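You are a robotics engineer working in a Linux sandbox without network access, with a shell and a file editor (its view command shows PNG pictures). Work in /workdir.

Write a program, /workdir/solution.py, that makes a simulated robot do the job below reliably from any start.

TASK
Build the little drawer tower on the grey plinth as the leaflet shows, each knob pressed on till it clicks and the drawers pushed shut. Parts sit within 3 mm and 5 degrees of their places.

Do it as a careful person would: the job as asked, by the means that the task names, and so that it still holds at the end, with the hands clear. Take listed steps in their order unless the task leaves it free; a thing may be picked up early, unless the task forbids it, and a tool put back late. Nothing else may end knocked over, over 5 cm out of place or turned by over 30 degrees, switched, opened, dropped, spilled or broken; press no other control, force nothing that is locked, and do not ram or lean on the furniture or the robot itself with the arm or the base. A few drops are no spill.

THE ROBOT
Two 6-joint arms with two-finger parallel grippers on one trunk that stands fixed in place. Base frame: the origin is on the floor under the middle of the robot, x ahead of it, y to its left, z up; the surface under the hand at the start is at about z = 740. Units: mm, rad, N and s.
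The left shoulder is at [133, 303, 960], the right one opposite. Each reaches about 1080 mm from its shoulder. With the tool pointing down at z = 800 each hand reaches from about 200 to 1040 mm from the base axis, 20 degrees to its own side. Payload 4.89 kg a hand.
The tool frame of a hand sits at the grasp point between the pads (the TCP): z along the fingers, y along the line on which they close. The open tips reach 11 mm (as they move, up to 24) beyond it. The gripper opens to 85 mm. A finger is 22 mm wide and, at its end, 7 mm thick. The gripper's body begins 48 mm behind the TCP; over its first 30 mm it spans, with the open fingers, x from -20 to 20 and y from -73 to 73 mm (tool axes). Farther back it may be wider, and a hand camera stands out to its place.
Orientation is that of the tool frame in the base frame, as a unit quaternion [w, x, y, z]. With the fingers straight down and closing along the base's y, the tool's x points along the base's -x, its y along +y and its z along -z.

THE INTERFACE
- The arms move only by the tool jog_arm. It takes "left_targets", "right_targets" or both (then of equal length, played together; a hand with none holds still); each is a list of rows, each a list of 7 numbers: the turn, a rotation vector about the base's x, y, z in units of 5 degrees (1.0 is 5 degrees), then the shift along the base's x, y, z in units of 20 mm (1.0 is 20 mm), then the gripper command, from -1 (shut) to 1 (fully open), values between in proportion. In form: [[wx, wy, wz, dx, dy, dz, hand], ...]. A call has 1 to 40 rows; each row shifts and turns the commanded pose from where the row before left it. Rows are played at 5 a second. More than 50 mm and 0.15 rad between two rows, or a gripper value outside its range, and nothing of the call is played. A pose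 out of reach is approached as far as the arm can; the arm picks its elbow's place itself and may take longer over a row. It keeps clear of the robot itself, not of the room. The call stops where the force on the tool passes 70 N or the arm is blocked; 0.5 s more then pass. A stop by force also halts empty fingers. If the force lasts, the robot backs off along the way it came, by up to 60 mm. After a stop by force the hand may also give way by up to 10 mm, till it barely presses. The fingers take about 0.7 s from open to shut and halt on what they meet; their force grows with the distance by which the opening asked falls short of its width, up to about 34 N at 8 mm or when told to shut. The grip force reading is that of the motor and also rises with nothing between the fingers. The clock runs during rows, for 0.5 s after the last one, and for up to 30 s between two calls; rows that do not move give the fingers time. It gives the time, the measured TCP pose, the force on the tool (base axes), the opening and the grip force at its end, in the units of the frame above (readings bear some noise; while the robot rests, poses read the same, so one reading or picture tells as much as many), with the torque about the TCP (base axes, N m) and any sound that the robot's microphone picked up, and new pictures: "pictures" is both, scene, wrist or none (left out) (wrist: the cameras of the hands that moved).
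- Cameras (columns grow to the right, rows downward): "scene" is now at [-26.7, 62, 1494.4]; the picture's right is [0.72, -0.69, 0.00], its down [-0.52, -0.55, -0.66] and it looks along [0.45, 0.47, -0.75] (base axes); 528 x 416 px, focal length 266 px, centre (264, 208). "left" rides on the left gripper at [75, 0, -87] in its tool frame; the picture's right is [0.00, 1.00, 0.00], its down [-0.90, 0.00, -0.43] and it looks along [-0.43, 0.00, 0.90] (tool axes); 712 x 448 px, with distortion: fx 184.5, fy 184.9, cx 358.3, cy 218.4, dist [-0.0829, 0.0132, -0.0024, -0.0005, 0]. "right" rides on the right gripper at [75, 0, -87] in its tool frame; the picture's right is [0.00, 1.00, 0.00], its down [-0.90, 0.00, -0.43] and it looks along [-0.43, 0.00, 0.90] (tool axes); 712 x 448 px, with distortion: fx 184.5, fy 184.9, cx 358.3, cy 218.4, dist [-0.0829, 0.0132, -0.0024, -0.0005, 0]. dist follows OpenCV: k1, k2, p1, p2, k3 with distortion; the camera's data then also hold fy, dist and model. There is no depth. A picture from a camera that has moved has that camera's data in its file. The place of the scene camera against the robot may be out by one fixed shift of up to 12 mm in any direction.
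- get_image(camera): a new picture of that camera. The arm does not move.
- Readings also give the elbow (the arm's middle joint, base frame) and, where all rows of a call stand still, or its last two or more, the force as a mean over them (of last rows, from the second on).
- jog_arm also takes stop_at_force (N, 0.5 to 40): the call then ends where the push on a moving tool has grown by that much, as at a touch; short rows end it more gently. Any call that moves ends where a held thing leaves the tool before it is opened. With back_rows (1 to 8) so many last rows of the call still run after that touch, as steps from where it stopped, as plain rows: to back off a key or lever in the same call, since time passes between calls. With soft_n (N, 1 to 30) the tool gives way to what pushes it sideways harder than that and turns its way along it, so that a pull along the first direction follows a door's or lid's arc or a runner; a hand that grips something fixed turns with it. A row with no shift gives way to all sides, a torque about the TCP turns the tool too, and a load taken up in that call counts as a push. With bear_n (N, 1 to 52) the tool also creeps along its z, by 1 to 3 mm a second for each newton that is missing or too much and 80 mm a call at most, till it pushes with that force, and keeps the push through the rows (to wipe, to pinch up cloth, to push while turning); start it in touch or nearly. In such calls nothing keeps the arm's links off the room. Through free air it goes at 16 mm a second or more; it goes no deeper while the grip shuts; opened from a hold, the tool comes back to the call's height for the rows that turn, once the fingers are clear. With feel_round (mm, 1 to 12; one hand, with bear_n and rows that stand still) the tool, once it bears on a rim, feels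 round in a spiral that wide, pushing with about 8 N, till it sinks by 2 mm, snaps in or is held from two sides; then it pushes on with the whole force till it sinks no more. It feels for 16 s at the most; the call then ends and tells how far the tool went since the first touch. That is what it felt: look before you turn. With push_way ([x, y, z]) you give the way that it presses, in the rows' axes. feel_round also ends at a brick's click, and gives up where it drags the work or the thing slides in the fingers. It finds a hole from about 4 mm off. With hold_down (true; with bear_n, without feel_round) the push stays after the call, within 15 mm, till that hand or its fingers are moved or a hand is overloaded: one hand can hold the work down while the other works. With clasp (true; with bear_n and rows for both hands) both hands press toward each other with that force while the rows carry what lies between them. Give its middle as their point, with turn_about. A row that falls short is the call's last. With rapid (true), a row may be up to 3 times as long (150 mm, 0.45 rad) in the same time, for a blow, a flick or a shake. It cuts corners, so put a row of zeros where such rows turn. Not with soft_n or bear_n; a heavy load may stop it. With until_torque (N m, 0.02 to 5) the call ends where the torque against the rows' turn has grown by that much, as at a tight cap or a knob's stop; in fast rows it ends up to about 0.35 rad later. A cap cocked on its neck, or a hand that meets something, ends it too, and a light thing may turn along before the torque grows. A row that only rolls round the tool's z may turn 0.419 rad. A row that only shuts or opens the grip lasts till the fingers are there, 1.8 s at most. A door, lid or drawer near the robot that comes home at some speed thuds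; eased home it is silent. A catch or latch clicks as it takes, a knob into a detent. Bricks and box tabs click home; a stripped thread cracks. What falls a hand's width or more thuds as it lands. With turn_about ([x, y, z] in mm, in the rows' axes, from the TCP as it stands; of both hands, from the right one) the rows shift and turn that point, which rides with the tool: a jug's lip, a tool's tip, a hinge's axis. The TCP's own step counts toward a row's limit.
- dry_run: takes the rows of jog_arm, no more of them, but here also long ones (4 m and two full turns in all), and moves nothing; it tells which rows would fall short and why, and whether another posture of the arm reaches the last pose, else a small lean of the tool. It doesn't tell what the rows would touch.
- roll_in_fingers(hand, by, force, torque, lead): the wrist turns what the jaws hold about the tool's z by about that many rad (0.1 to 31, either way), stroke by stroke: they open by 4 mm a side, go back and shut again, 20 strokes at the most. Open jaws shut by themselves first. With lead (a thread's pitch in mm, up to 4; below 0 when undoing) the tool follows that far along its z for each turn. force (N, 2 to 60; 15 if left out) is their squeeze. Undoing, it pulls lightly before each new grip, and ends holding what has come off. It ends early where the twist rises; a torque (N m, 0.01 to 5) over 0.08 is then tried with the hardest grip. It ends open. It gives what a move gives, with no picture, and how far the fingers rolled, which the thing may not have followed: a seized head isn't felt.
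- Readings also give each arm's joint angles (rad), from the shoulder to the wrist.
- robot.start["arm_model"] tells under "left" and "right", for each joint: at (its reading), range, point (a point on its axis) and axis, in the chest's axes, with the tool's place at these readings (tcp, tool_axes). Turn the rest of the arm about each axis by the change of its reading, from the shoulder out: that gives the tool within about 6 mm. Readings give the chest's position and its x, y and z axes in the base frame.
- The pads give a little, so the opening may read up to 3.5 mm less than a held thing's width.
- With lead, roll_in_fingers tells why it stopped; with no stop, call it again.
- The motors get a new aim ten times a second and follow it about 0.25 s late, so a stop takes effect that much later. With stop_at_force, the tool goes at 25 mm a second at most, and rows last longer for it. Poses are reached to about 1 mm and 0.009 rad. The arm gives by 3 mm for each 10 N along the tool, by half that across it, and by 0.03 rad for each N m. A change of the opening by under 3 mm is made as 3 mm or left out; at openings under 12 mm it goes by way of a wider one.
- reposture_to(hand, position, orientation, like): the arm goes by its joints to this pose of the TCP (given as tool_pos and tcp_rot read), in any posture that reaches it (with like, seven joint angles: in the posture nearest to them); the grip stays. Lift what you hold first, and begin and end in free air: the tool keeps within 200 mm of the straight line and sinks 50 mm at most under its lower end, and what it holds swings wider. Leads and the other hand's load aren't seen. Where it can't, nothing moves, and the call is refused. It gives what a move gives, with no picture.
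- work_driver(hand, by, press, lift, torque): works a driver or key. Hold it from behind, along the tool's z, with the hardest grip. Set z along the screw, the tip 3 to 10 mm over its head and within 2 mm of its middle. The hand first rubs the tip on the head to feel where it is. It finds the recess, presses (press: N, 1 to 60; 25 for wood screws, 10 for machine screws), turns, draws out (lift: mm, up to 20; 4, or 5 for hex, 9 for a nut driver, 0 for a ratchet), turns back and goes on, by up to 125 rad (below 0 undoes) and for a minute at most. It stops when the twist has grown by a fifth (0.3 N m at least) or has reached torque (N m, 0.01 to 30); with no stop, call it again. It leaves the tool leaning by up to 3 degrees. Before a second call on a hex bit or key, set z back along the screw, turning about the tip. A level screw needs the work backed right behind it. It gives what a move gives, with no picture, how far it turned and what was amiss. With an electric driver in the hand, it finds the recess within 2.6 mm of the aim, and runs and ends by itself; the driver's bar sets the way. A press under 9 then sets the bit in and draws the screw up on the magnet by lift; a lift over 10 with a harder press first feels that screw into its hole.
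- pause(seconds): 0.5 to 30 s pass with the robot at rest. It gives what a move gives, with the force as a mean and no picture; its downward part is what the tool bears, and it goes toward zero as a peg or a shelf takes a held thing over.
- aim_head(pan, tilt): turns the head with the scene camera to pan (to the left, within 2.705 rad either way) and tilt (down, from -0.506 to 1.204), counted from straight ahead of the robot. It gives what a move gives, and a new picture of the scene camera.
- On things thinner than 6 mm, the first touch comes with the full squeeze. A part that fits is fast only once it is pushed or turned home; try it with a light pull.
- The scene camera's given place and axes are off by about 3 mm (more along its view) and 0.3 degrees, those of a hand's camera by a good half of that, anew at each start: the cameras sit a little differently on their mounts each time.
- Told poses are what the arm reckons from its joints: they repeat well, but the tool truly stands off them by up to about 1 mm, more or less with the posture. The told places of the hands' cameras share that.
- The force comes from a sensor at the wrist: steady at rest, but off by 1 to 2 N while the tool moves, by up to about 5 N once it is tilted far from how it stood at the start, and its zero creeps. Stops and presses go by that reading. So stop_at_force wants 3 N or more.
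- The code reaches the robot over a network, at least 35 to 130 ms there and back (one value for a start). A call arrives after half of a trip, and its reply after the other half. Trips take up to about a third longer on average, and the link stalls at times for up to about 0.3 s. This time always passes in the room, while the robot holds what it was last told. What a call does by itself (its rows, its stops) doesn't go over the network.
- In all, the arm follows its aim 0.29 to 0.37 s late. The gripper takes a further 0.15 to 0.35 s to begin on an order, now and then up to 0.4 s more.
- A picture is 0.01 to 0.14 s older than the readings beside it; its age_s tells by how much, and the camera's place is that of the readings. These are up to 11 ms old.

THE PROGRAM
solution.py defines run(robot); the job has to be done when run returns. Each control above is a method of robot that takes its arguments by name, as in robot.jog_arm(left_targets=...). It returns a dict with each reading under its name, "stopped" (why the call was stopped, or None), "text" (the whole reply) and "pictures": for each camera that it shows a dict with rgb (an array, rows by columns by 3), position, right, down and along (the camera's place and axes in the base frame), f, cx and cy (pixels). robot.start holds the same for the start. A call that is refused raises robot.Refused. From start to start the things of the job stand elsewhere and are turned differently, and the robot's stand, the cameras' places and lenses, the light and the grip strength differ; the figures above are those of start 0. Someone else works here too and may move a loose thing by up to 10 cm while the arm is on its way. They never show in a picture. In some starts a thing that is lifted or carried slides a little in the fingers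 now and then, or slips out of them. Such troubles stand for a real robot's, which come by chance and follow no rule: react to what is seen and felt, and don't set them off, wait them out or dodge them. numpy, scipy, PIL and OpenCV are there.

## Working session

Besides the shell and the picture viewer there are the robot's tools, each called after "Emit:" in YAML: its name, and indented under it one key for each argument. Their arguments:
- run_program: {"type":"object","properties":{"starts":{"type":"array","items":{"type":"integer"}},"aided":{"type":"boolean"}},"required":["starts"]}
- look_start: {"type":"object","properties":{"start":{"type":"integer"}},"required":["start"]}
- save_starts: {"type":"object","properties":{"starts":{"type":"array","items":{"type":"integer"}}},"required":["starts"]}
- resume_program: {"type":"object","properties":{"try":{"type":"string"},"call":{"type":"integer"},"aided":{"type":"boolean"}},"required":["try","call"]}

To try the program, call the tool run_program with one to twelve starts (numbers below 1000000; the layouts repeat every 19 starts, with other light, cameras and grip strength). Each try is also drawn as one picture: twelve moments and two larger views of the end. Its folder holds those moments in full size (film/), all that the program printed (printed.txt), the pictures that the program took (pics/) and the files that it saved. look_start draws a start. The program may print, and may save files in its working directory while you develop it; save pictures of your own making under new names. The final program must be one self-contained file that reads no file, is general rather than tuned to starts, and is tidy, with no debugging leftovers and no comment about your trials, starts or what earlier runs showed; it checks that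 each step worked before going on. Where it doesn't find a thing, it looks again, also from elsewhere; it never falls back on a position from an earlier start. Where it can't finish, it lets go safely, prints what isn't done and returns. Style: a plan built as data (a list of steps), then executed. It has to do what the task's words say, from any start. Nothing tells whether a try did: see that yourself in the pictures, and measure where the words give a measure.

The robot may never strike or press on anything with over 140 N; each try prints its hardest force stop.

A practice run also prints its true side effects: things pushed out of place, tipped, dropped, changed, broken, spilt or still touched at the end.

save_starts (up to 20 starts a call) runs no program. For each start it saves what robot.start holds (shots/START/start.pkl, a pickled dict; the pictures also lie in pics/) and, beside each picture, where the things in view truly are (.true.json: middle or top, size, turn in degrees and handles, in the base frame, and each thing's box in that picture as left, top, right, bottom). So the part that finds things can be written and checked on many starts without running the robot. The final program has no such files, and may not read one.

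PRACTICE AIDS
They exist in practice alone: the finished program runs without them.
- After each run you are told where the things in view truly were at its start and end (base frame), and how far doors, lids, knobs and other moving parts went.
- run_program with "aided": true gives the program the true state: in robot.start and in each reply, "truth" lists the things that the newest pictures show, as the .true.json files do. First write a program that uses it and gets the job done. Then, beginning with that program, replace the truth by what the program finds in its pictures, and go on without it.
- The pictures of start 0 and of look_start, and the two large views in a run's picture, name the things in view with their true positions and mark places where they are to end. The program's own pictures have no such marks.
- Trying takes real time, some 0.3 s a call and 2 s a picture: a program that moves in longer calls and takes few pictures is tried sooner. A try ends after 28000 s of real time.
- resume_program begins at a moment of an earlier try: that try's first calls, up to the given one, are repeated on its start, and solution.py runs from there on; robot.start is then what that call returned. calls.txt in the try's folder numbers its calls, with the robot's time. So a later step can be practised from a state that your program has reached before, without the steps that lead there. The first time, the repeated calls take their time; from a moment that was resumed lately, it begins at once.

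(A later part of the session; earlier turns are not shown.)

```bash
cd /workdir; cat > lay.py <<'E'
import json,pickle,glob
for s in range(19):
    d=pickle.load(open(f'shots/{s}/start.pkl','rb'))
    print('==',s,'L',d['left_tool_pos'],d['left_tcp_rot'],'R',d['right_tool_pos'],d['right_tcp_rot'],d['chest position'],d['head pan, tilt'], [ (k,p['rgb'].shape[:2],p['f']) for k,p in d['pictures'].items()])
    seen={}
    for f in glob.glob(f'shots/{s}/pics/*.true.json'):
        for t in json.load(open(f))['things']:
            seen[(t['name'],tuple(t['centre']))]=t
    for k in sorted(seen):
        t=seen[k]; print('   ',t['name'],t['centre'],t['size'],t['yaw'],t['foot_top_z'],{a:b for a,b in t.items() if a not in('name','centre','size','yaw','foot_top_z','box','tilt')})
E
python3 lay.py
```

```text
== 0 L [423.3, 489.3, 1041.2] [0.0, 0.0, 1.0, 0.0] R [472.5, 47.6, 1002.2] [0.0, 0.0, 1.0, 0.0] [0.1, -0.2, 959.9] [0.806, 0.855] [('scene', (416, 528), 266.1), ('right', (448, 712), 184.5), ('left', (448, 712), 184.5)]
    drawer knob [383.0, 298.0, 752.0] [21.0, 21.0, 17.0] 82.0 [744.0, 761.0] {}
    drawer knob [463.0, 311.0, 752.0] [21.0, 21.0, 17.0] 75.0 [744.0, 761.0] {}
    drawer knob [479.0, 253.0, 752.0] [21.0, 21.0, 17.0] -51.0 [744.0, 761.0] {}
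    drawer tray [461.0, 353.0, 745.0] [220.0, 270.0, 11.0] -98.0 [740.0, 751.0] {}
    grey plinth [540.0, 586.0, 748.0] [128.0, 122.0, 17.0] 32.0 [740.0, 757.0] {}
    little pink drawer [467.0, 392.0, 803.0] [96.0, 41.0, 119.0] -98.0 [744.0, 863.0] {}
    little purple drawer [383.0, 404.0, 803.0] [96.0, 41.0, 119.0] -98.0 [744.0, 863.0] {}
    little teal drawer [551.0, 381.0, 803.0] [96.0, 41.0, 119.0] -98.0 [744.0, 863.0] {}
    tower frame [357.0, 790.0, 770.0] [126.0, 118.0, 53.0] -95.0 [744.0, 797.0] {}
    tower frame [371.0, 941.0, 770.0] [126.0, 118.0, 53.0] -95.0 [744.0, 797.0] {}
    tower frame [509.0, 776.0, 770.0] [126.0, 118.0, 53.0] -95.0 [744.0, 797.0] {}
    tower top [523.0, 927.0, 757.0] [128.0, 122.0, 27.0] -95.0 [744.0, 771.0] {}
== 1 L [625.0, 330.1, 1043.8] [-0.001, -0.001, 1.0, 0.0] R [564.8, -222.4, 984.6] [-0.001, 0.001, 1.0, 0.0] [0.2, 0.1, 960.1] [0.325, 0.97] [('scene', (416, 528), 250.3), ('right', (448, 712), 184.5), ('left', (448, 712), 184.5)]
    drawer knob [370.0, -120.0, 752.0] [21.0, 21.0, 17.0] 90.0 [744.0, 761.0] {}
    drawer knob [494.0, -174.0, 750.0] [21.0, 21.0, 17.0] -33.0 [738.0, 762.0] {}
    drawer knob [533.0, -102.0, 752.0] [21.0, 21.0, 17.0] -23.0 [744.0, 761.0] {}
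    drawer tray [440.0, -55.0, 745.0] [220.0, 270.0, 11.0] -90.0 [740.0, 751.0] {}
    frame tray [511.0, 447.0, 745.0] [310.0, 310.0, 11.0] -91.0 [740.0, 751.0] {}
    grey plinth [533.0, 166.0, 748.0] [128.0, 122.0, 17.0] 139.0 [740.0, 757.0] {}
    leaflet [886.0, 99.0, 873.0] [420.0, 193.0, 265.0] -101.0 [740.0, 1005.0] {}
    little pink drawer [440.0, -15.0, 803.0] [96.0, 41.0, 119.0] -90.0 [744.0, 863.0] {}
    little purple drawer [355.0, -15.0, 803.0] [96.0, 41.0, 119.0] -90.0 [744.0, 863.0] {}
    little teal drawer [525.0, -15.0, 803.0] [96.0, 41.0, 119.0] -90.0 [744.0, 863.0] {}
    tower frame [434.0, 372.0, 770.0] [126.0, 118.0, 53.0] -91.0 [744.0, 797.0] {}
    tower frame [436.0, 524.0, 770.0] [126.0, 118.0, 53.0] -91.0 [744.0, 797.0] {}
    tower frame [586.0, 370.0, 770.0] [126.0, 118.0, 53.0] -91.0 [744.0, 797.0] {}
    tower top [588.0, 522.0, 757.0] [128.0, 122.0, 27.0] -91.0 [744.0, 771.0] {}
== 2 L [565.3, 255.2, 1051.2] [0.0, 0.0, 1.0, 0.0] R [586.3, -216.6, 1009.1] [0.001, 0.0, 1.0, 0.0] [0.0, -0.1, 960.0] [0.066, 0.827] [('scene', (416, 528), 229.5), ('right', (448, 712), 184.5), ('left', (448, 712), 184.5)]
    drawer knob [481.0, -4.0, 752.0] [21.0, 21.0, 17.0] 47.0 [744.0, 761.0] {}
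    drawer knob [580.0, -141.0, 752.0] [21.0, 21.0, 17.0] 73.0 [744.0, 761.0] {}
    drawer knob [607.0, -71.0, 752.0] [21.0, 21.0, 17.0] 124.0 [744.0, 761.0] {}
    drawer tray [577.0, -5.0, 745.0] [220.0, 270.0, 11.0] -133.0 [740.0, 751.0] {}
    grey plinth [779.0, 71.0, 748.0] [128.0, 122.0, 17.0] -135.0 [740.0, 757.0] {}
    little pink drawer [604.0, 24.0, 803.0] [96.0, 41.0, 119.0] -133.0 [744.0, 863.0] {}
    little purple drawer [543.0, 82.0, 803.0] [96.0, 41.0, 119.0] -133.0 [744.0, 863.0] {}
    little teal drawer [716.0, -172.0, 799.0] [96.0, 41.0, 119.0] -103.0 [740.0, 859.0] {}
    tower frame [862.0, 306.0, 770.0] [126.0, 118.0, 53.0] -140.0 [744.0, 797.0] {}
    tower frame [961.0, 191.0, 770.0] [126.0, 118.0, 53.0] -140.0 [744.0, 797.0] {}
    tower frame [978.0, 405.0, 770.0] [126.0, 118.0, 53.0] -140.0 [744.0, 797.0] {}
    tower top [1076.0, 289.0, 757.0] [128.0, 122.0, 27.0] -140.0 [744.0, 771.0] {}
== 3 L [406.6, 591.0, 1034.6] [0.0, 0.0, 1.0, 0.0] R [536.3, -308.0, 1006.8] [-0.001, 0.001, 1.0, 0.0] [0.1, 0.2, 960.0] [0.052, 0.785] [('scene', (416, 528), 213.4), ('right', (448, 712), 184.5), ('left', (448, 712), 184.5)]
    drawer knob [530.0, -65.0, 752.0] [21.0, 21.0, 17.0] 48.0 [744.0, 761.0] {}
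    drawer knob [554.0, -101.0, 752.0] [21.0, 21.0, 17.0] -68.0 [744.0, 761.0] {}
    drawer knob [622.0, -183.0, 752.0] [21.0, 21.0, 17.0] 29.0 [744.0, 761.0] {}
    drawer tray [626.0, -64.0, 745.0] [220.0, 270.0, 11.0] -132.0 [740.0, 751.0] {}
    grey plinth [857.0, 15.0, 748.0] [128.0, 122.0, 17.0] -23.0 [740.0, 757.0] {}
    little pink drawer [653.0, -35.0, 803.0] [96.0, 41.0, 119.0] -132.0 [744.0, 863.0] {}
    little purple drawer [590.0, 22.0, 803.0] [96.0, 41.0, 119.0] -132.0 [744.0, 863.0] {}
    little teal drawer [696.0, -106.0, 803.0] [96.0, 41.0, 119.0] 51.0 [744.0, 863.0] {}
    tower frame [886.0, 300.0, 770.0] [126.0, 118.0, 53.0] -135.0 [744.0, 797.0] {}
    tower frame [994.0, 193.0, 770.0] [126.0, 118.0, 53.0] -135.0 [744.0, 797.0] {}
    tower frame [994.0, 408.0, 770.0] [126.0, 118.0, 53.0] -135.0 [744.0, 797.0] {}
    tower top [1101.0, 300.0, 757.0] [128.0, 122.0, 27.0] -135.0 [744.0, 771.0] {}
== 4 L [350.7, 890.5, 1080.4] [0.0, 0.0, 1.0, 0.0] R [468.5, 73.6, 1068.0] [0.0, 0.0, 1.0, 0.0] [0.1, -0.1, 960.0] [0.621, 0.86] [('scene', (416, 528), 197.4), ('right', (448, 712), 184.5), ('left', (448, 712), 184.5)]
    drawer knob [444.0, 225.0, 752.0] [21.0, 21.0, 17.0] 102.0 [744.0, 761.0] {}
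    drawer knob [507.0, 263.0, 752.0] [21.0, 21.0, 17.0] -62.0 [744.0, 761.0] {}
    drawer knob [539.0, 217.0, 752.0] [21.0, 21.0, 17.0] 82.0 [744.0, 761.0] {}
    drawer tray [499.0, 303.0, 745.0] [220.0, 270.0, 11.0] -78.0 [740.0, 751.0] {}
    frame tray [519.0, 819.0, 745.0] [310.0, 310.0, 11.0] -90.0 [740.0, 751.0] {}
    grey plinth [479.0, 545.0, 748.0] [128.0, 122.0, 17.0] 61.0 [740.0, 757.0] {}
    little pink drawer [490.0, 342.0, 803.0] [96.0, 41.0, 119.0] -78.0 [744.0, 863.0] {}
    little purple drawer [407.0, 324.0, 803.0] [96.0, 41.0, 119.0] -78.0 [744.0, 863.0] {}
    little teal drawer [573.0, 361.0, 803.0] [96.0, 41.0, 119.0] -78.0 [744.0, 863.0] {}
    tower frame [443.0, 743.0, 770.0] [126.0, 118.0, 53.0] -90.0 [744.0, 797.0] {}
    tower frame [443.0, 895.0, 770.0] [126.0, 118.0, 53.0] -90.0 [744.0, 797.0] {}
    tower frame [595.0, 743.0, 770.0] [126.0, 118.0, 53.0] -90.0 [744.0, 797.0] {}
    tower top [595.0, 895.0, 757.0] [128.0, 122.0, 27.0] -90.0 [744.0, 771.0] {}
== 5 L [207.0, 920.3, 1013.9] [-0.001, 0.0, 1.0, -0.001] R [560.9, 15.6, 1045.9] [0.0, 0.001, 1.0, 0.001] [-0.0, -0.1, 959.9] [0.757, 0.895] [('scene', (416, 528), 201.1), ('right', (448, 712), 184.5), ('left', (448, 712), 184.5)]
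    drawer knob [380.0, 278.0, 752.0] [21.0, 21.0, 17.0] 92.0 [744.0, 761.0] {}
    drawer knob [474.0, 291.0, 752.0] [21.0, 21.0, 17.0] -63.0 [744.0, 761.0] {}
    drawer knob [539.0, 248.0, 753.0] [21.0, 21.0, 17.0] 156.0 [744.0, 762.0] {}
    frame tray [447.0, 852.0, 745.0] [310.0, 310.0, 11.0] -92.0 [740.0, 751.0] {}
    grey plinth [443.0, 584.0, 748.0] [128.0, 122.0, 17.0] 124.0 [740.0, 757.0] {}
    little pink drawer [447.0, 385.0, 803.0] [96.0, 41.0, 119.0] -88.0 [744.0, 863.0] {}
    little purple drawer [362.0, 382.0, 803.0] [96.0, 41.0, 119.0] -88.0 [744.0, 863.0] {}
    little teal drawer [532.0, 387.0, 803.0] [96.0, 41.0, 119.0] -88.0 [744.0, 863.0] {}
    tower frame [369.0, 778.0, 770.0] [126.0, 118.0, 53.0] -92.0 [744.0, 797.0] {}
    tower frame [374.0, 930.0, 770.0] [126.0, 118.0, 53.0] -92.0 [744.0, 797.0] {}
    tower frame [521.0, 774.0, 770.0] [126.0, 118.0, 53.0] -92.0 [744.0, 797.0] {}
    tower top [526.0, 926.0, 757.0] [128.0, 122.0, 27.0] -92.0 [744.0, 771.0] {}
== 6 L [551.7, 260.2, 1005.3] [0.0, 0.0, 1.0, 0.0] R [593.9, -167.8, 1078.8] [0.0, 0.0, 1.0, 0.0] [0.1, -0.1, 960.2] [0.175, 0.826] [('scene', (416, 528), 228.5), ('right', (448, 712), 184.5), ('left', (448, 712), 184.5)]
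    drawer knob [518.0, -78.0, 748.0] [21.0, 21.0, 17.0] 49.0 [740.0, 757.0] {}
    drawer knob [530.0, 7.0, 752.0] [21.0, 21.0, 17.0] 45.0 [744.0, 761.0] {}
    drawer knob [566.0, -51.0, 752.0] [21.0, 21.0, 17.0] -119.0 [744.0, 761.0] {}
    drawer tray [626.0, 3.0, 745.0] [220.0, 270.0, 11.0] -135.0 [740.0, 751.0] {}
    grey plinth [789.0, 158.0, 748.0] [128.0, 122.0, 17.0] -84.0 [740.0, 757.0] {}
    leaflet [968.0, -172.0, 873.0] [420.0, 193.0, 265.0] -120.0 [740.0, 1005.0] {}
    little pink drawer [654.0, 32.0, 803.0] [96.0, 41.0, 119.0] -135.0 [744.0, 863.0] {}
    little purple drawer [594.0, 92.0, 803.0] [96.0, 41.0, 119.0] -135.0 [744.0, 863.0] {}
    little teal drawer [714.0, -28.0, 803.0] [96.0, 41.0, 119.0] -135.0 [744.0, 863.0] {}
    tower frame [911.0, 333.0, 770.0] [126.0, 118.0, 53.0] -135.0 [744.0, 797.0] {}
    tower frame [1018.0, 225.0, 770.0] [126.0, 118.0, 53.0] -135.0 [744.0, 797.0] {}
    tower frame [1019.0, 440.0, 770.0] [126.0, 118.0, 53.0] -135.0 [744.0, 797.0] {}
    tower top [1126.0, 333.0, 757.0] [128.0, 122.0, 27.0] -135.0 [744.0, 771.0] {}
== 7 L [619.4, 349.2, 1081.5] [0.0, 0.0, 1.0, 0.0] R [630.9, -226.7, 978.0] [0.0, 0.0, 1.0, 0.0] [0.1, -0.1, 960.0] [0.073, 0.846] [('scene', (416, 528), 227.8), ('right', (448, 712), 184.5), ('left', (448, 712), 184.5)]
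    drawer knob [469.0, -110.0, 748.0] [21.0, 21.0, 17.0] 122.0 [740.0, 757.0] {}
    drawer knob [539.0, -24.0, 752.0] [21.0, 21.0, 17.0] 45.0 [744.0, 761.0] {}
    drawer knob [559.0, -60.0, 752.0] [21.0, 21.0, 17.0] 104.0 [744.0, 761.0] {}
    drawer tray [634.0, -28.0, 745.0] [220.0, 270.0, 11.0] -135.0 [740.0, 751.0] {}
    grey plinth [830.0, 126.0, 748.0] [128.0, 122.0, 17.0] 129.0 [740.0, 757.0] {}
    leaflet [903.0, -185.0, 873.0] [420.0, 193.0, 265.0] -138.0 [740.0, 1005.0] {}
    little pink drawer [662.0, 1.0, 803.0] [96.0, 41.0, 119.0] -135.0 [744.0, 863.0] {}
    little purple drawer [602.0, 61.0, 803.0] [96.0, 41.0, 119.0] -135.0 [744.0, 863.0] {}
    little teal drawer [711.0, -85.0, 803.0] [96.0, 41.0, 119.0] -117.0 [744.0, 863.0] {}
    tower frame [861.0, 344.0, 770.0] [126.0, 118.0, 53.0] -137.0 [744.0, 797.0] {}
    tower frame [965.0, 234.0, 770.0] [126.0, 118.0, 53.0] -137.0 [744.0, 797.0] {}
    tower frame [971.0, 449.0, 770.0] [126.0, 118.0, 53.0] -137.0 [744.0, 797.0] {}
    tower top [1076.0, 338.0, 757.0] [128.0, 122.0, 27.0] -137.0 [744.0, 771.0] {}
== 8 L [630.9, 118.4, 977.9] [0.0, 0.0, 1.0, 0.001] R [537.0, -310.4, 1028.0] [0.0, 0.0, 1.0, 0.0] [-0.1, 0.0, 960.2] [0.016, 0.829] [('scene', (416, 528), 201.6), ('right', (448, 712), 184.5), ('left', (448, 712), 184.5)]
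    drawer knob [521.0, -213.0, 748.0] [21.0, 21.0, 17.0] 24.0 [740.0, 757.0] {}
    drawer knob [530.0, -134.0, 752.0] [21.0, 21.0, 17.0] 45.0 [744.0, 761.0] {}
    drawer knob [573.0, -193.0, 752.0] [21.0, 21.0, 17.0] 154.0 [744.0, 761.0] {}
    drawer tray [626.0, -138.0, 745.0] [220.0, 270.0, 11.0] -135.0 [740.0, 751.0] {}
    frame tray [995.0, 211.0, 745.0] [310.0, 310.0, 11.0] -132.0 [740.0, 751.0] {}
    grey plinth [814.0, -10.0, 748.0] [128.0, 122.0, 17.0] 110.0 [740.0, 757.0] {}
    little pink drawer [654.0, -110.0, 803.0] [96.0, 41.0, 119.0] -135.0 [744.0, 863.0] {}
    little purple drawer [594.0, -49.0, 803.0] [96.0, 41.0, 119.0] -135.0 [744.0, 863.0] {}
    little teal drawer [714.0, -170.0, 803.0] [96.0, 41.0, 119.0] -135.0 [744.0, 863.0] {}
    tower frame [888.0, 206.0, 770.0] [126.0, 118.0, 53.0] -132.0 [744.0, 797.0] {}
    tower frame [990.0, 319.0, 770.0] [126.0, 118.0, 53.0] -132.0 [744.0, 797.0] {}
    tower frame [1001.0, 104.0, 770.0] [126.0, 118.0, 53.0] -132.0 [744.0, 797.0] {}
    tower top [1103.0, 217.0, 757.0] [128.0, 122.0, 27.0] -132.0 [744.0, 771.0] {}
== 9 L [350.7, 890.2, 1053.6] [0.0, 0.0, 1.0, 0.0] R [557.5, 61.5, 1033.3] [0.001, 0.0, 1.0, 0.0] [0.0, -0.1, 960.1] [0.747, 0.721] [('scene', (416, 528), 213.3), ('right', (448, 712), 184.5), ('left', (448, 712), 184.5)]
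    drawer knob [420.0, 230.0, 752.0] [21.0, 21.0, 17.0] 90.0 [744.0, 761.0] {}
    drawer knob [525.0, 209.0, 752.0] [21.0, 21.0, 17.0] -54.0 [744.0, 761.0] {}
    drawer knob [543.0, 152.0, 748.0] [21.0, 21.0, 17.0] -16.0 [740.0, 757.0] {}
    drawer tray [490.0, 295.0, 745.0] [220.0, 270.0, 11.0] -90.0 [740.0, 751.0] {}
    frame tray [501.0, 801.0, 745.0] [310.0, 310.0, 11.0] -92.0 [740.0, 751.0] {}
    grey plinth [587.0, 512.0, 748.0] [128.0, 122.0, 17.0] 138.0 [740.0, 757.0] {}
    little pink drawer [490.0, 335.0, 803.0] [96.0, 41.0, 119.0] -90.0 [744.0, 863.0] {}
    little purple drawer [405.0, 335.0, 803.0] [96.0, 41.0, 119.0] -90.0 [744.0, 863.0] {}
    little teal drawer [659.0, 228.0, 799.0] [96.0, 41.0, 119.0] -99.0 [740.0, 859.0] {}
    tower frame [422.0, 728.0, 770.0] [126.0, 118.0, 53.0] -92.0 [744.0, 797.0] {}
    tower frame [428.0, 880.0, 770.0] [126.0, 118.0, 53.0] -92.0 [744.0, 797.0] {}
    tower frame [574.0, 722.0, 770.0] [126.0, 118.0, 53.0] -92.0 [744.0, 797.0] {}
    tower top [580.0, 873.0, 757.0] [128.0, 122.0, 27.0] -92.0 [744.0, 771.0] {}
== 10 L [616.0, 151.9, 1009.6] [0.0, 0.0, 1.0, 0.0] R [488.6, -275.2, 1085.6] [0.0, 0.001, 1.0, 0.002] [0.0, -0.1, 960.1] [0.016, 0.817] [('scene', (416, 528), 235.5), ('right', (448, 712), 184.5), ('left', (448, 712), 184.5)]
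    drawer knob [513.0, -213.0, 748.0] [21.0, 21.0, 17.0] 33.0 [740.0, 757.0] {}
    drawer knob [539.0, -76.0, 752.0] [21.0, 21.0, 17.0] 36.0 [744.0, 761.0] {}
    drawer knob [610.0, -144.0, 752.0] [21.0, 21.0, 17.0] 118.0 [744.0, 761.0] {}
    drawer tray [633.0, -95.0, 745.0] [220.0, 270.0, 11.0] -144.0 [740.0, 751.0] {}
    frame tray [958.0, 265.0, 745.0] [310.0, 310.0, 11.0] -135.0 [740.0, 751.0] {}
    grey plinth [799.0, 64.0, 748.0] [128.0, 122.0, 17.0] -126.0 [740.0, 757.0] {}
    little pink drawer [665.0, -72.0, 803.0] [96.0, 41.0, 119.0] -144.0 [744.0, 863.0] {}
    little purple drawer [616.0, -3.0, 803.0] [96.0, 41.0, 119.0] -144.0 [744.0, 863.0] {}
    little teal drawer [715.0, -141.0, 803.0] [96.0, 41.0, 119.0] -144.0 [744.0, 863.0] {}
    tower frame [851.0, 265.0, 770.0] [126.0, 118.0, 53.0] -135.0 [744.0, 797.0] {}
    tower frame [958.0, 157.0, 770.0] [126.0, 118.0, 53.0] -135.0 [744.0, 797.0] {}
    tower frame [958.0, 372.0, 770.0] [126.0, 118.0, 53.0] -135.0 [744.0, 797.0] {}
    tower top [1066.0, 265.0, 757.0] [128.0, 122.0, 27.0] -135.0 [744.0, 771.0] {}
== 11 L [614.5, 214.1, 1082.7] [0.001, 0.0, 1.0, 0.0] R [622.8, -378.4, 980.6] [-0.001, -0.001, 1.0, 0.0] [0.1, -0.0, 960.0] [0.016, 0.819] [('scene', (416, 528), 252.9), ('right', (448, 712), 184.5), ('left', (448, 712), 184.5)]
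    drawer knob [536.0, -104.0, 752.0] [21.0, 21.0, 17.0] 34.0 [744.0, 761.0] {}
    drawer knob [604.0, -168.0, 752.0] [21.0, 21.0, 17.0] 72.0 [744.0, 761.0] {}
    drawer knob [614.0, -220.0, 752.0] [21.0, 21.0, 17.0] 34.0 [744.0, 761.0] {}
    drawer tray [629.0, -125.0, 745.0] [220.0, 270.0, 11.0] -146.0 [740.0, 751.0] {}
    grey plinth [839.0, -9.0, 748.0] [128.0, 122.0, 17.0] 140.0 [740.0, 757.0] {}
    leaflet [1047.0, -360.0, 873.0] [420.0, 193.0, 265.0] -142.0 [740.0, 1005.0] {}
    little pink drawer [662.0, -103.0, 803.0] [96.0, 41.0, 119.0] -146.0 [744.0, 863.0] {}
    little purple drawer [615.0, -32.0, 803.0] [96.0, 41.0, 119.0] -146.0 [744.0, 863.0] {}
    little teal drawer [692.0, -192.0, 803.0] [96.0, 41.0, 119.0] 40.0 [744.0, 863.0] {}
    tower frame [886.0, 230.0, 770.0] [126.0, 118.0, 53.0] -135.0 [744.0, 797.0] {}
    tower frame [993.0, 122.0, 770.0] [126.0, 118.0, 53.0] -135.0 [744.0, 797.0] {}
    tower frame [993.0, 337.0, 770.0] [126.0, 118.0, 53.0] -135.0 [744.0, 797.0] {}
    tower top [1101.0, 230.0, 757.0] [128.0, 122.0, 27.0] -135.0 [744.0, 771.0] {}
== 12 L [636.7, 337.1, 995.1] [0.0, 0.0, 1.0, 0.0] R [633.6, -224.2, 1021.8] [0.0, 0.001, 1.0, 0.0] [-0.0, 0.1, 960.0] [0.302, 0.771] [('scene', (416, 528), 235.9), ('right', (448, 712), 184.5), ('left', (448, 712), 184.5)]
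    drawer knob [552.0, -4.0, 752.0] [21.0, 21.0, 17.0] 44.0 [744.0, 761.0] {}
    drawer knob [612.0, -117.0, 753.0] [21.0, 21.0, 17.0] 153.0 [744.0, 762.0] {}
    drawer knob [620.0, -33.0, 752.0] [21.0, 21.0, 17.0] 89.0 [744.0, 761.0] {}
    drawer tray [647.0, -10.0, 745.0] [220.0, 270.0, 11.0] -136.0 [740.0, 751.0] {}
    frame tray [984.0, 360.0, 745.0] [310.0, 310.0, 11.0] -137.0 [740.0, 751.0] {}
    grey plinth [868.0, 97.0, 748.0] [128.0, 122.0, 17.0] -28.0 [740.0, 757.0] {}
    little pink drawer [676.0, 17.0, 803.0] [96.0, 41.0, 119.0] -136.0 [744.0, 863.0] {}
    little purple drawer [618.0, 79.0, 803.0] [96.0, 41.0, 119.0] -136.0 [744.0, 863.0] {}
    little teal drawer [735.0, -44.0, 803.0] [96.0, 41.0, 119.0] -136.0 [744.0, 863.0] {}
    tower frame [877.0, 364.0, 770.0] [126.0, 118.0, 53.0] -137.0 [744.0, 797.0] {}
    tower frame [979.0, 252.0, 770.0] [126.0, 118.0, 53.0] -137.0 [744.0, 797.0] {}
    tower frame [989.0, 467.0, 770.0] [126.0, 118.0, 53.0] -137.0 [744.0, 797.0] {}
    tower top [1091.0, 355.0, 757.0] [128.0, 122.0, 27.0] -137.0 [744.0, 771.0] {}
== 13 L [394.4, 600.6, 983.5] [0.001, 0.0, 1.0, 0.0] R [715.9, -278.2, 995.7] [0.0, 0.0, 1.0, 0.0] [-0.2, -0.1, 959.9] [0.18, 0.681] [('scene', (416, 528), 258.0), ('right', (448, 712), 184.5), ('left', (448, 712), 184.5)]
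    drawer knob [517.0, -156.0, 748.0] [21.0, 21.0, 17.0] 88.0 [740.0, 757.0] {}
    drawer knob [531.0, -46.0, 752.0] [21.0, 21.0, 17.0] 48.0 [744.0, 761.0] {}
    drawer knob [567.0, -201.0, 748.0] [21.0, 21.0, 17.0] -92.0 [740.0, 757.0] {}
    drawer tray [627.0, -45.0, 745.0] [220.0, 270.0, 11.0] -132.0 [740.0, 751.0] {}
    grey plinth [814.0, 69.0, 748.0] [128.0, 122.0, 17.0] 62.0 [740.0, 757.0] {}
    leaflet [1087.0, -244.0, 873.0] [420.0, 193.0, 265.0] -139.0 [740.0, 1005.0] {}
    little pink drawer [654.0, -15.0, 803.0] [96.0, 41.0, 119.0] -132.0 [744.0, 863.0] {}
    little purple drawer [590.0, 42.0, 803.0] [96.0, 41.0, 119.0] -132.0 [744.0, 863.0] {}
    little teal drawer [803.0, -139.0, 799.0] [96.0, 41.0, 119.0] 35.0 [740.0, 859.0] {}
    tower frame [890.0, 267.0, 770.0] [126.0, 118.0, 53.0] -134.0 [744.0, 797.0] {}
    tower frame [997.0, 375.0, 770.0] [126.0, 118.0, 53.0] -134.0 [744.0, 797.0] {}
    tower frame [999.0, 160.0, 770.0] [126.0, 118.0, 53.0] -134.0 [744.0, 797.0] {}
    tower top [1105.0, 269.0, 757.0] [128.0, 122.0, 27.0] -134.0 [744.0, 771.0] {}
== 14 L [592.5, 323.2, 1010.8] [0.0, 0.0, 1.0, 0.0] R [643.6, -164.8, 1020.5] [0.0, 0.0, 1.0, 0.0] [0.0, 0.1, 960.1] [0.298, 0.73] [('scene', (416, 528), 232.3), ('right', (448, 712), 184.5), ('left', (448, 712), 184.5)]
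    drawer knob [551.0, 3.0, 752.0] [21.0, 21.0, 17.0] 42.0 [744.0, 761.0] {}
    drawer knob [577.0, -135.0, 748.0] [21.0, 21.0, 17.0] 100.0 [740.0, 757.0] {}
    drawer knob [586.0, -19.0, 752.0] [21.0, 21.0, 17.0] -128.0 [744.0, 761.0] {}
    drawer tray [646.0, -5.0, 745.0] [220.0, 270.0, 11.0] -138.0 [740.0, 751.0] {}
    grey plinth [834.0, 111.0, 748.0] [128.0, 122.0, 17.0] 148.0 [740.0, 757.0] {}
    little pink drawer [676.0, 22.0, 803.0] [96.0, 41.0, 119.0] -138.0 [744.0, 863.0] {}
    little purple drawer [618.0, 85.0, 803.0] [96.0, 41.0, 119.0] -138.0 [744.0, 863.0] {}
    little teal drawer [706.0, -61.0, 803.0] [96.0, 41.0, 119.0] -89.0 [744.0, 863.0] {}
    tower frame [890.0, 347.0, 770.0] [126.0, 118.0, 53.0] -135.0 [744.0, 797.0] {}
    tower frame [998.0, 240.0, 770.0] [126.0, 118.0, 53.0] -135.0 [744.0, 797.0] {}
    tower frame [998.0, 455.0, 770.0] [126.0, 118.0, 53.0] -135.0 [744.0, 797.0] {}
    tower top [1105.0, 347.0, 757.0] [128.0, 122.0, 27.0] -135.0 [744.0, 771.0] {}
== 15 L [546.2, 126.1, 1076.1] [-0.001, 0.0, 1.0, 0.001] R [678.0, -314.6, 1010.3] [0.0, 0.0, 1.0, 0.0] [0.0, -0.1, 960.0] [0.007, 0.84] [('scene', (416, 528), 217.7), ('right', (448, 712), 184.5), ('left', (448, 712), 184.5)]
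    drawer knob [495.0, -99.0, 752.0] [21.0, 21.0, 17.0] 45.0 [744.0, 761.0] {}
    drawer knob [518.0, -223.0, 748.0] [21.0, 21.0, 17.0] -133.0 [740.0, 757.0] {}
    drawer knob [573.0, -254.0, 750.0] [21.0, 21.0, 17.0] 50.0 [738.0, 762.0] {}
    drawer tray [590.0, -103.0, 745.0] [220.0, 270.0, 11.0] -135.0 [740.0, 751.0] {}
    grey plinth [809.0, -4.0, 748.0] [128.0, 122.0, 17.0] -119.0 [740.0, 757.0] {}
    leaflet [1028.0, -321.0, 873.0] [420.0, 193.0, 265.0] -133.0 [740.0, 1005.0] {}
    little pink drawer [619.0, -74.0, 803.0] [96.0, 41.0, 119.0] -135.0 [744.0, 863.0] {}
    little purple drawer [559.0, -14.0, 803.0] [96.0, 41.0, 119.0] -135.0 [744.0, 863.0] {}
    little teal drawer [679.0, -134.0, 803.0] [96.0, 41.0, 119.0] -135.0 [744.0, 863.0] {}
    tower frame [882.0, 221.0, 770.0] [126.0, 118.0, 53.0] -138.0 [744.0, 797.0] {}
    tower frame [984.0, 108.0, 770.0] [126.0, 118.0, 53.0] -138.0 [744.0, 797.0] {}
    tower frame [995.0, 323.0, 770.0] [126.0, 118.0, 53.0] -138.0 [744.0, 797.0] {}
    tower top [1097.0, 210.0, 757.0] [128.0, 122.0, 27.0] -138.0 [744.0, 771.0] {}
== 16 L [207.7, 914.1, 1059.6] [0.0, 0.0, 1.0, 0.0] R [560.5, 13.7, 1007.1] [0.0, 0.0, 1.0, 0.0] [0.1, 0.1, 960.1] [0.672, 0.833] [('scene', (416, 528), 267.4), ('right', (448, 712), 184.5), ('left', (448, 712), 184.5)]
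    drawer knob [361.0, 305.0, 752.0] [21.0, 21.0, 17.0] 78.0 [744.0, 761.0] {}
    drawer knob [405.0, 265.0, 752.0] [21.0, 21.0, 17.0] 177.0 [744.0, 761.0] {}
    drawer knob [455.0, 269.0, 752.0] [21.0, 21.0, 17.0] 98.0 [744.0, 761.0] {}
    drawer tray [443.0, 354.0, 745.0] [220.0, 270.0, 11.0] -102.0 [740.0, 751.0] {}
    frame tray [463.0, 854.0, 745.0] [310.0, 310.0, 11.0] -93.0 [740.0, 751.0] {}
    grey plinth [442.0, 582.0, 748.0] [128.0, 122.0, 17.0] 165.0 [740.0, 757.0] {}
    little pink drawer [452.0, 393.0, 803.0] [96.0, 41.0, 119.0] -102.0 [744.0, 863.0] {}
    little purple drawer [369.0, 411.0, 803.0] [96.0, 41.0, 119.0] -102.0 [744.0, 863.0] {}
    little teal drawer [630.0, 279.0, 799.0] [96.0, 41.0, 119.0] -105.0 [740.0, 859.0] {}
    tower frame [384.0, 782.0, 770.0] [126.0, 118.0, 53.0] -93.0 [744.0, 797.0] {}
    tower frame [391.0, 933.0, 770.0] [126.0, 118.0, 53.0] -93.0 [744.0, 797.0] {}
    tower frame [535.0, 774.0, 770.0] [126.0, 118.0, 53.0] -93.0 [744.0, 797.0] {}
    tower top [543.0, 926.0, 757.0] [128.0, 122.0, 27.0] -93.0 [744.0, 771.0] {}
== 17 L [671.6, 333.8, 1081.6] [0.0, 0.0, 1.0, 0.0] R [664.3, -311.3, 1005.4] [0.0, 0.0, 1.0, 0.0] [0.0, 0.0, 959.9] [0.082, 0.806] [('scene', (416, 528), 227.8), ('right', (448, 712), 184.5), ('left', (448, 712), 184.5)]
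    drawer knob [545.0, -54.0, 752.0] [21.0, 21.0, 17.0] 46.0 [744.0, 761.0] {}
    drawer knob [601.0, -136.0, 752.0] [21.0, 21.0, 17.0] -37.0 [744.0, 761.0] {}
    drawer knob [649.0, -119.0, 752.0] [21.0, 21.0, 17.0] 143.0 [744.0, 761.0] {}
    drawer tray [641.0, -57.0, 745.0] [220.0, 270.0, 11.0] -134.0 [740.0, 751.0] {}
    grey plinth [790.0, 111.0, 748.0] [128.0, 122.0, 17.0] -22.0 [740.0, 757.0] {}
    leaflet [989.0, -258.0, 873.0] [420.0, 193.0, 265.0] -128.0 [740.0, 1005.0] {}
    little pink drawer [669.0, -28.0, 803.0] [96.0, 41.0, 119.0] -134.0 [744.0, 863.0] {}
    little purple drawer [608.0, 31.0, 803.0] [96.0, 41.0, 119.0] -134.0 [744.0, 863.0] {}
    little teal drawer [730.0, -87.0, 803.0] [96.0, 41.0, 119.0] -134.0 [744.0, 863.0] {}
    tower frame [886.0, 300.0, 770.0] [126.0, 118.0, 53.0] -135.0 [744.0, 797.0] {}
    tower frame [994.0, 193.0, 770.0] [126.0, 118.0, 53.0] -135.0 [744.0, 797.0] {}
    tower frame [994.0, 408.0, 770.0] [126.0, 118.0, 53.0] -135.0 [744.0, 797.0] {}
    tower top [1101.0, 300.0, 757.0] [128.0, 122.0, 27.0] -135.0 [744.0, 771.0] {}
== 18 L [677.8, 305.1, 1026.9] [0.0, 0.0, 1.0, 0.0] R [521.7, -203.5, 1066.0] [0.002, 0.0, 1.0, 0.001] [0.1, -0.1, 959.9] [0.061, 0.827] [('scene', (416, 528), 259.2), ('right', (448, 712), 184.5), ('left', (448, 712), 184.5)]
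    drawer knob [530.0, -59.0, 752.0] [21.0, 21.0, 17.0] 46.0 [744.0, 761.0] {}
    drawer knob [646.0, -162.0, 752.0] [21.0, 21.0, 17.0] -143.0 [744.0, 761.0] {}
    drawer knob [674.0, -135.0, 752.0] [21.0, 21.0, 17.0] -147.0 [744.0, 761.0] {}
    drawer tray [626.0, -61.0, 745.0] [220.0, 270.0, 11.0] -134.0 [740.0, 751.0] {}
    frame tray [999.0, 305.0, 745.0] [310.0, 310.0, 11.0] -137.0 [740.0, 751.0] {}
    grey plinth [845.0, 77.0, 748.0] [128.0, 122.0, 17.0] -136.0 [740.0, 757.0] {}
    little pink drawer [654.0, -32.0, 803.0] [96.0, 41.0, 119.0] -134.0 [744.0, 863.0] {}
    little purple drawer [592.0, 27.0, 803.0] [96.0, 41.0, 119.0] -134.0 [744.0, 863.0] {}
    little teal drawer [763.0, -197.0, 799.0] [96.0, 41.0, 119.0] -148.0 [740.0, 859.0] {}
    tower frame [891.0, 309.0, 770.0] [126.0, 118.0, 53.0] -137.0 [744.0, 797.0] {}
    tower frame [995.0, 198.0, 770.0] [126.0, 118.0, 53.0] -137.0 [744.0, 797.0] {}
    tower frame [1003.0, 413.0, 770.0] [126.0, 118.0, 53.0] -137.0 [744.0, 797.0] {}
    tower top [1106.0, 301.0, 757.0] [128.0, 122.0, 27.0] -137.0 [744.0, 771.0] {}
```

```bash
cd /workdir; python3 -c "
import pickle,numpy as np,cv2
for cam in ['scene','left','right']:
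  ims=[]
  for s in range(19):
    d=pickle.load(open(f'shots/{s}/start.pkl','rb'))
    im=d['pictures'][cam]['rgb'][:,:,::-1].copy()
    cv2.putText(im,str(s),(5,25),0,1,(0,0,255),2)
    ims.append(im)
  ims.append(ims[0]*0)
  for j in range(0,20,12):
    sub=ims[j:j+12]
    while len(sub)%3: sub.append(ims[-1])
    cv2.imwrite(f'pics/all_{cam}_{j}.png',np.vstack([np.hstack(sub[i:i+3]) for i in range(0,len(sub),3)]))
"
```

```text
(no output)
```

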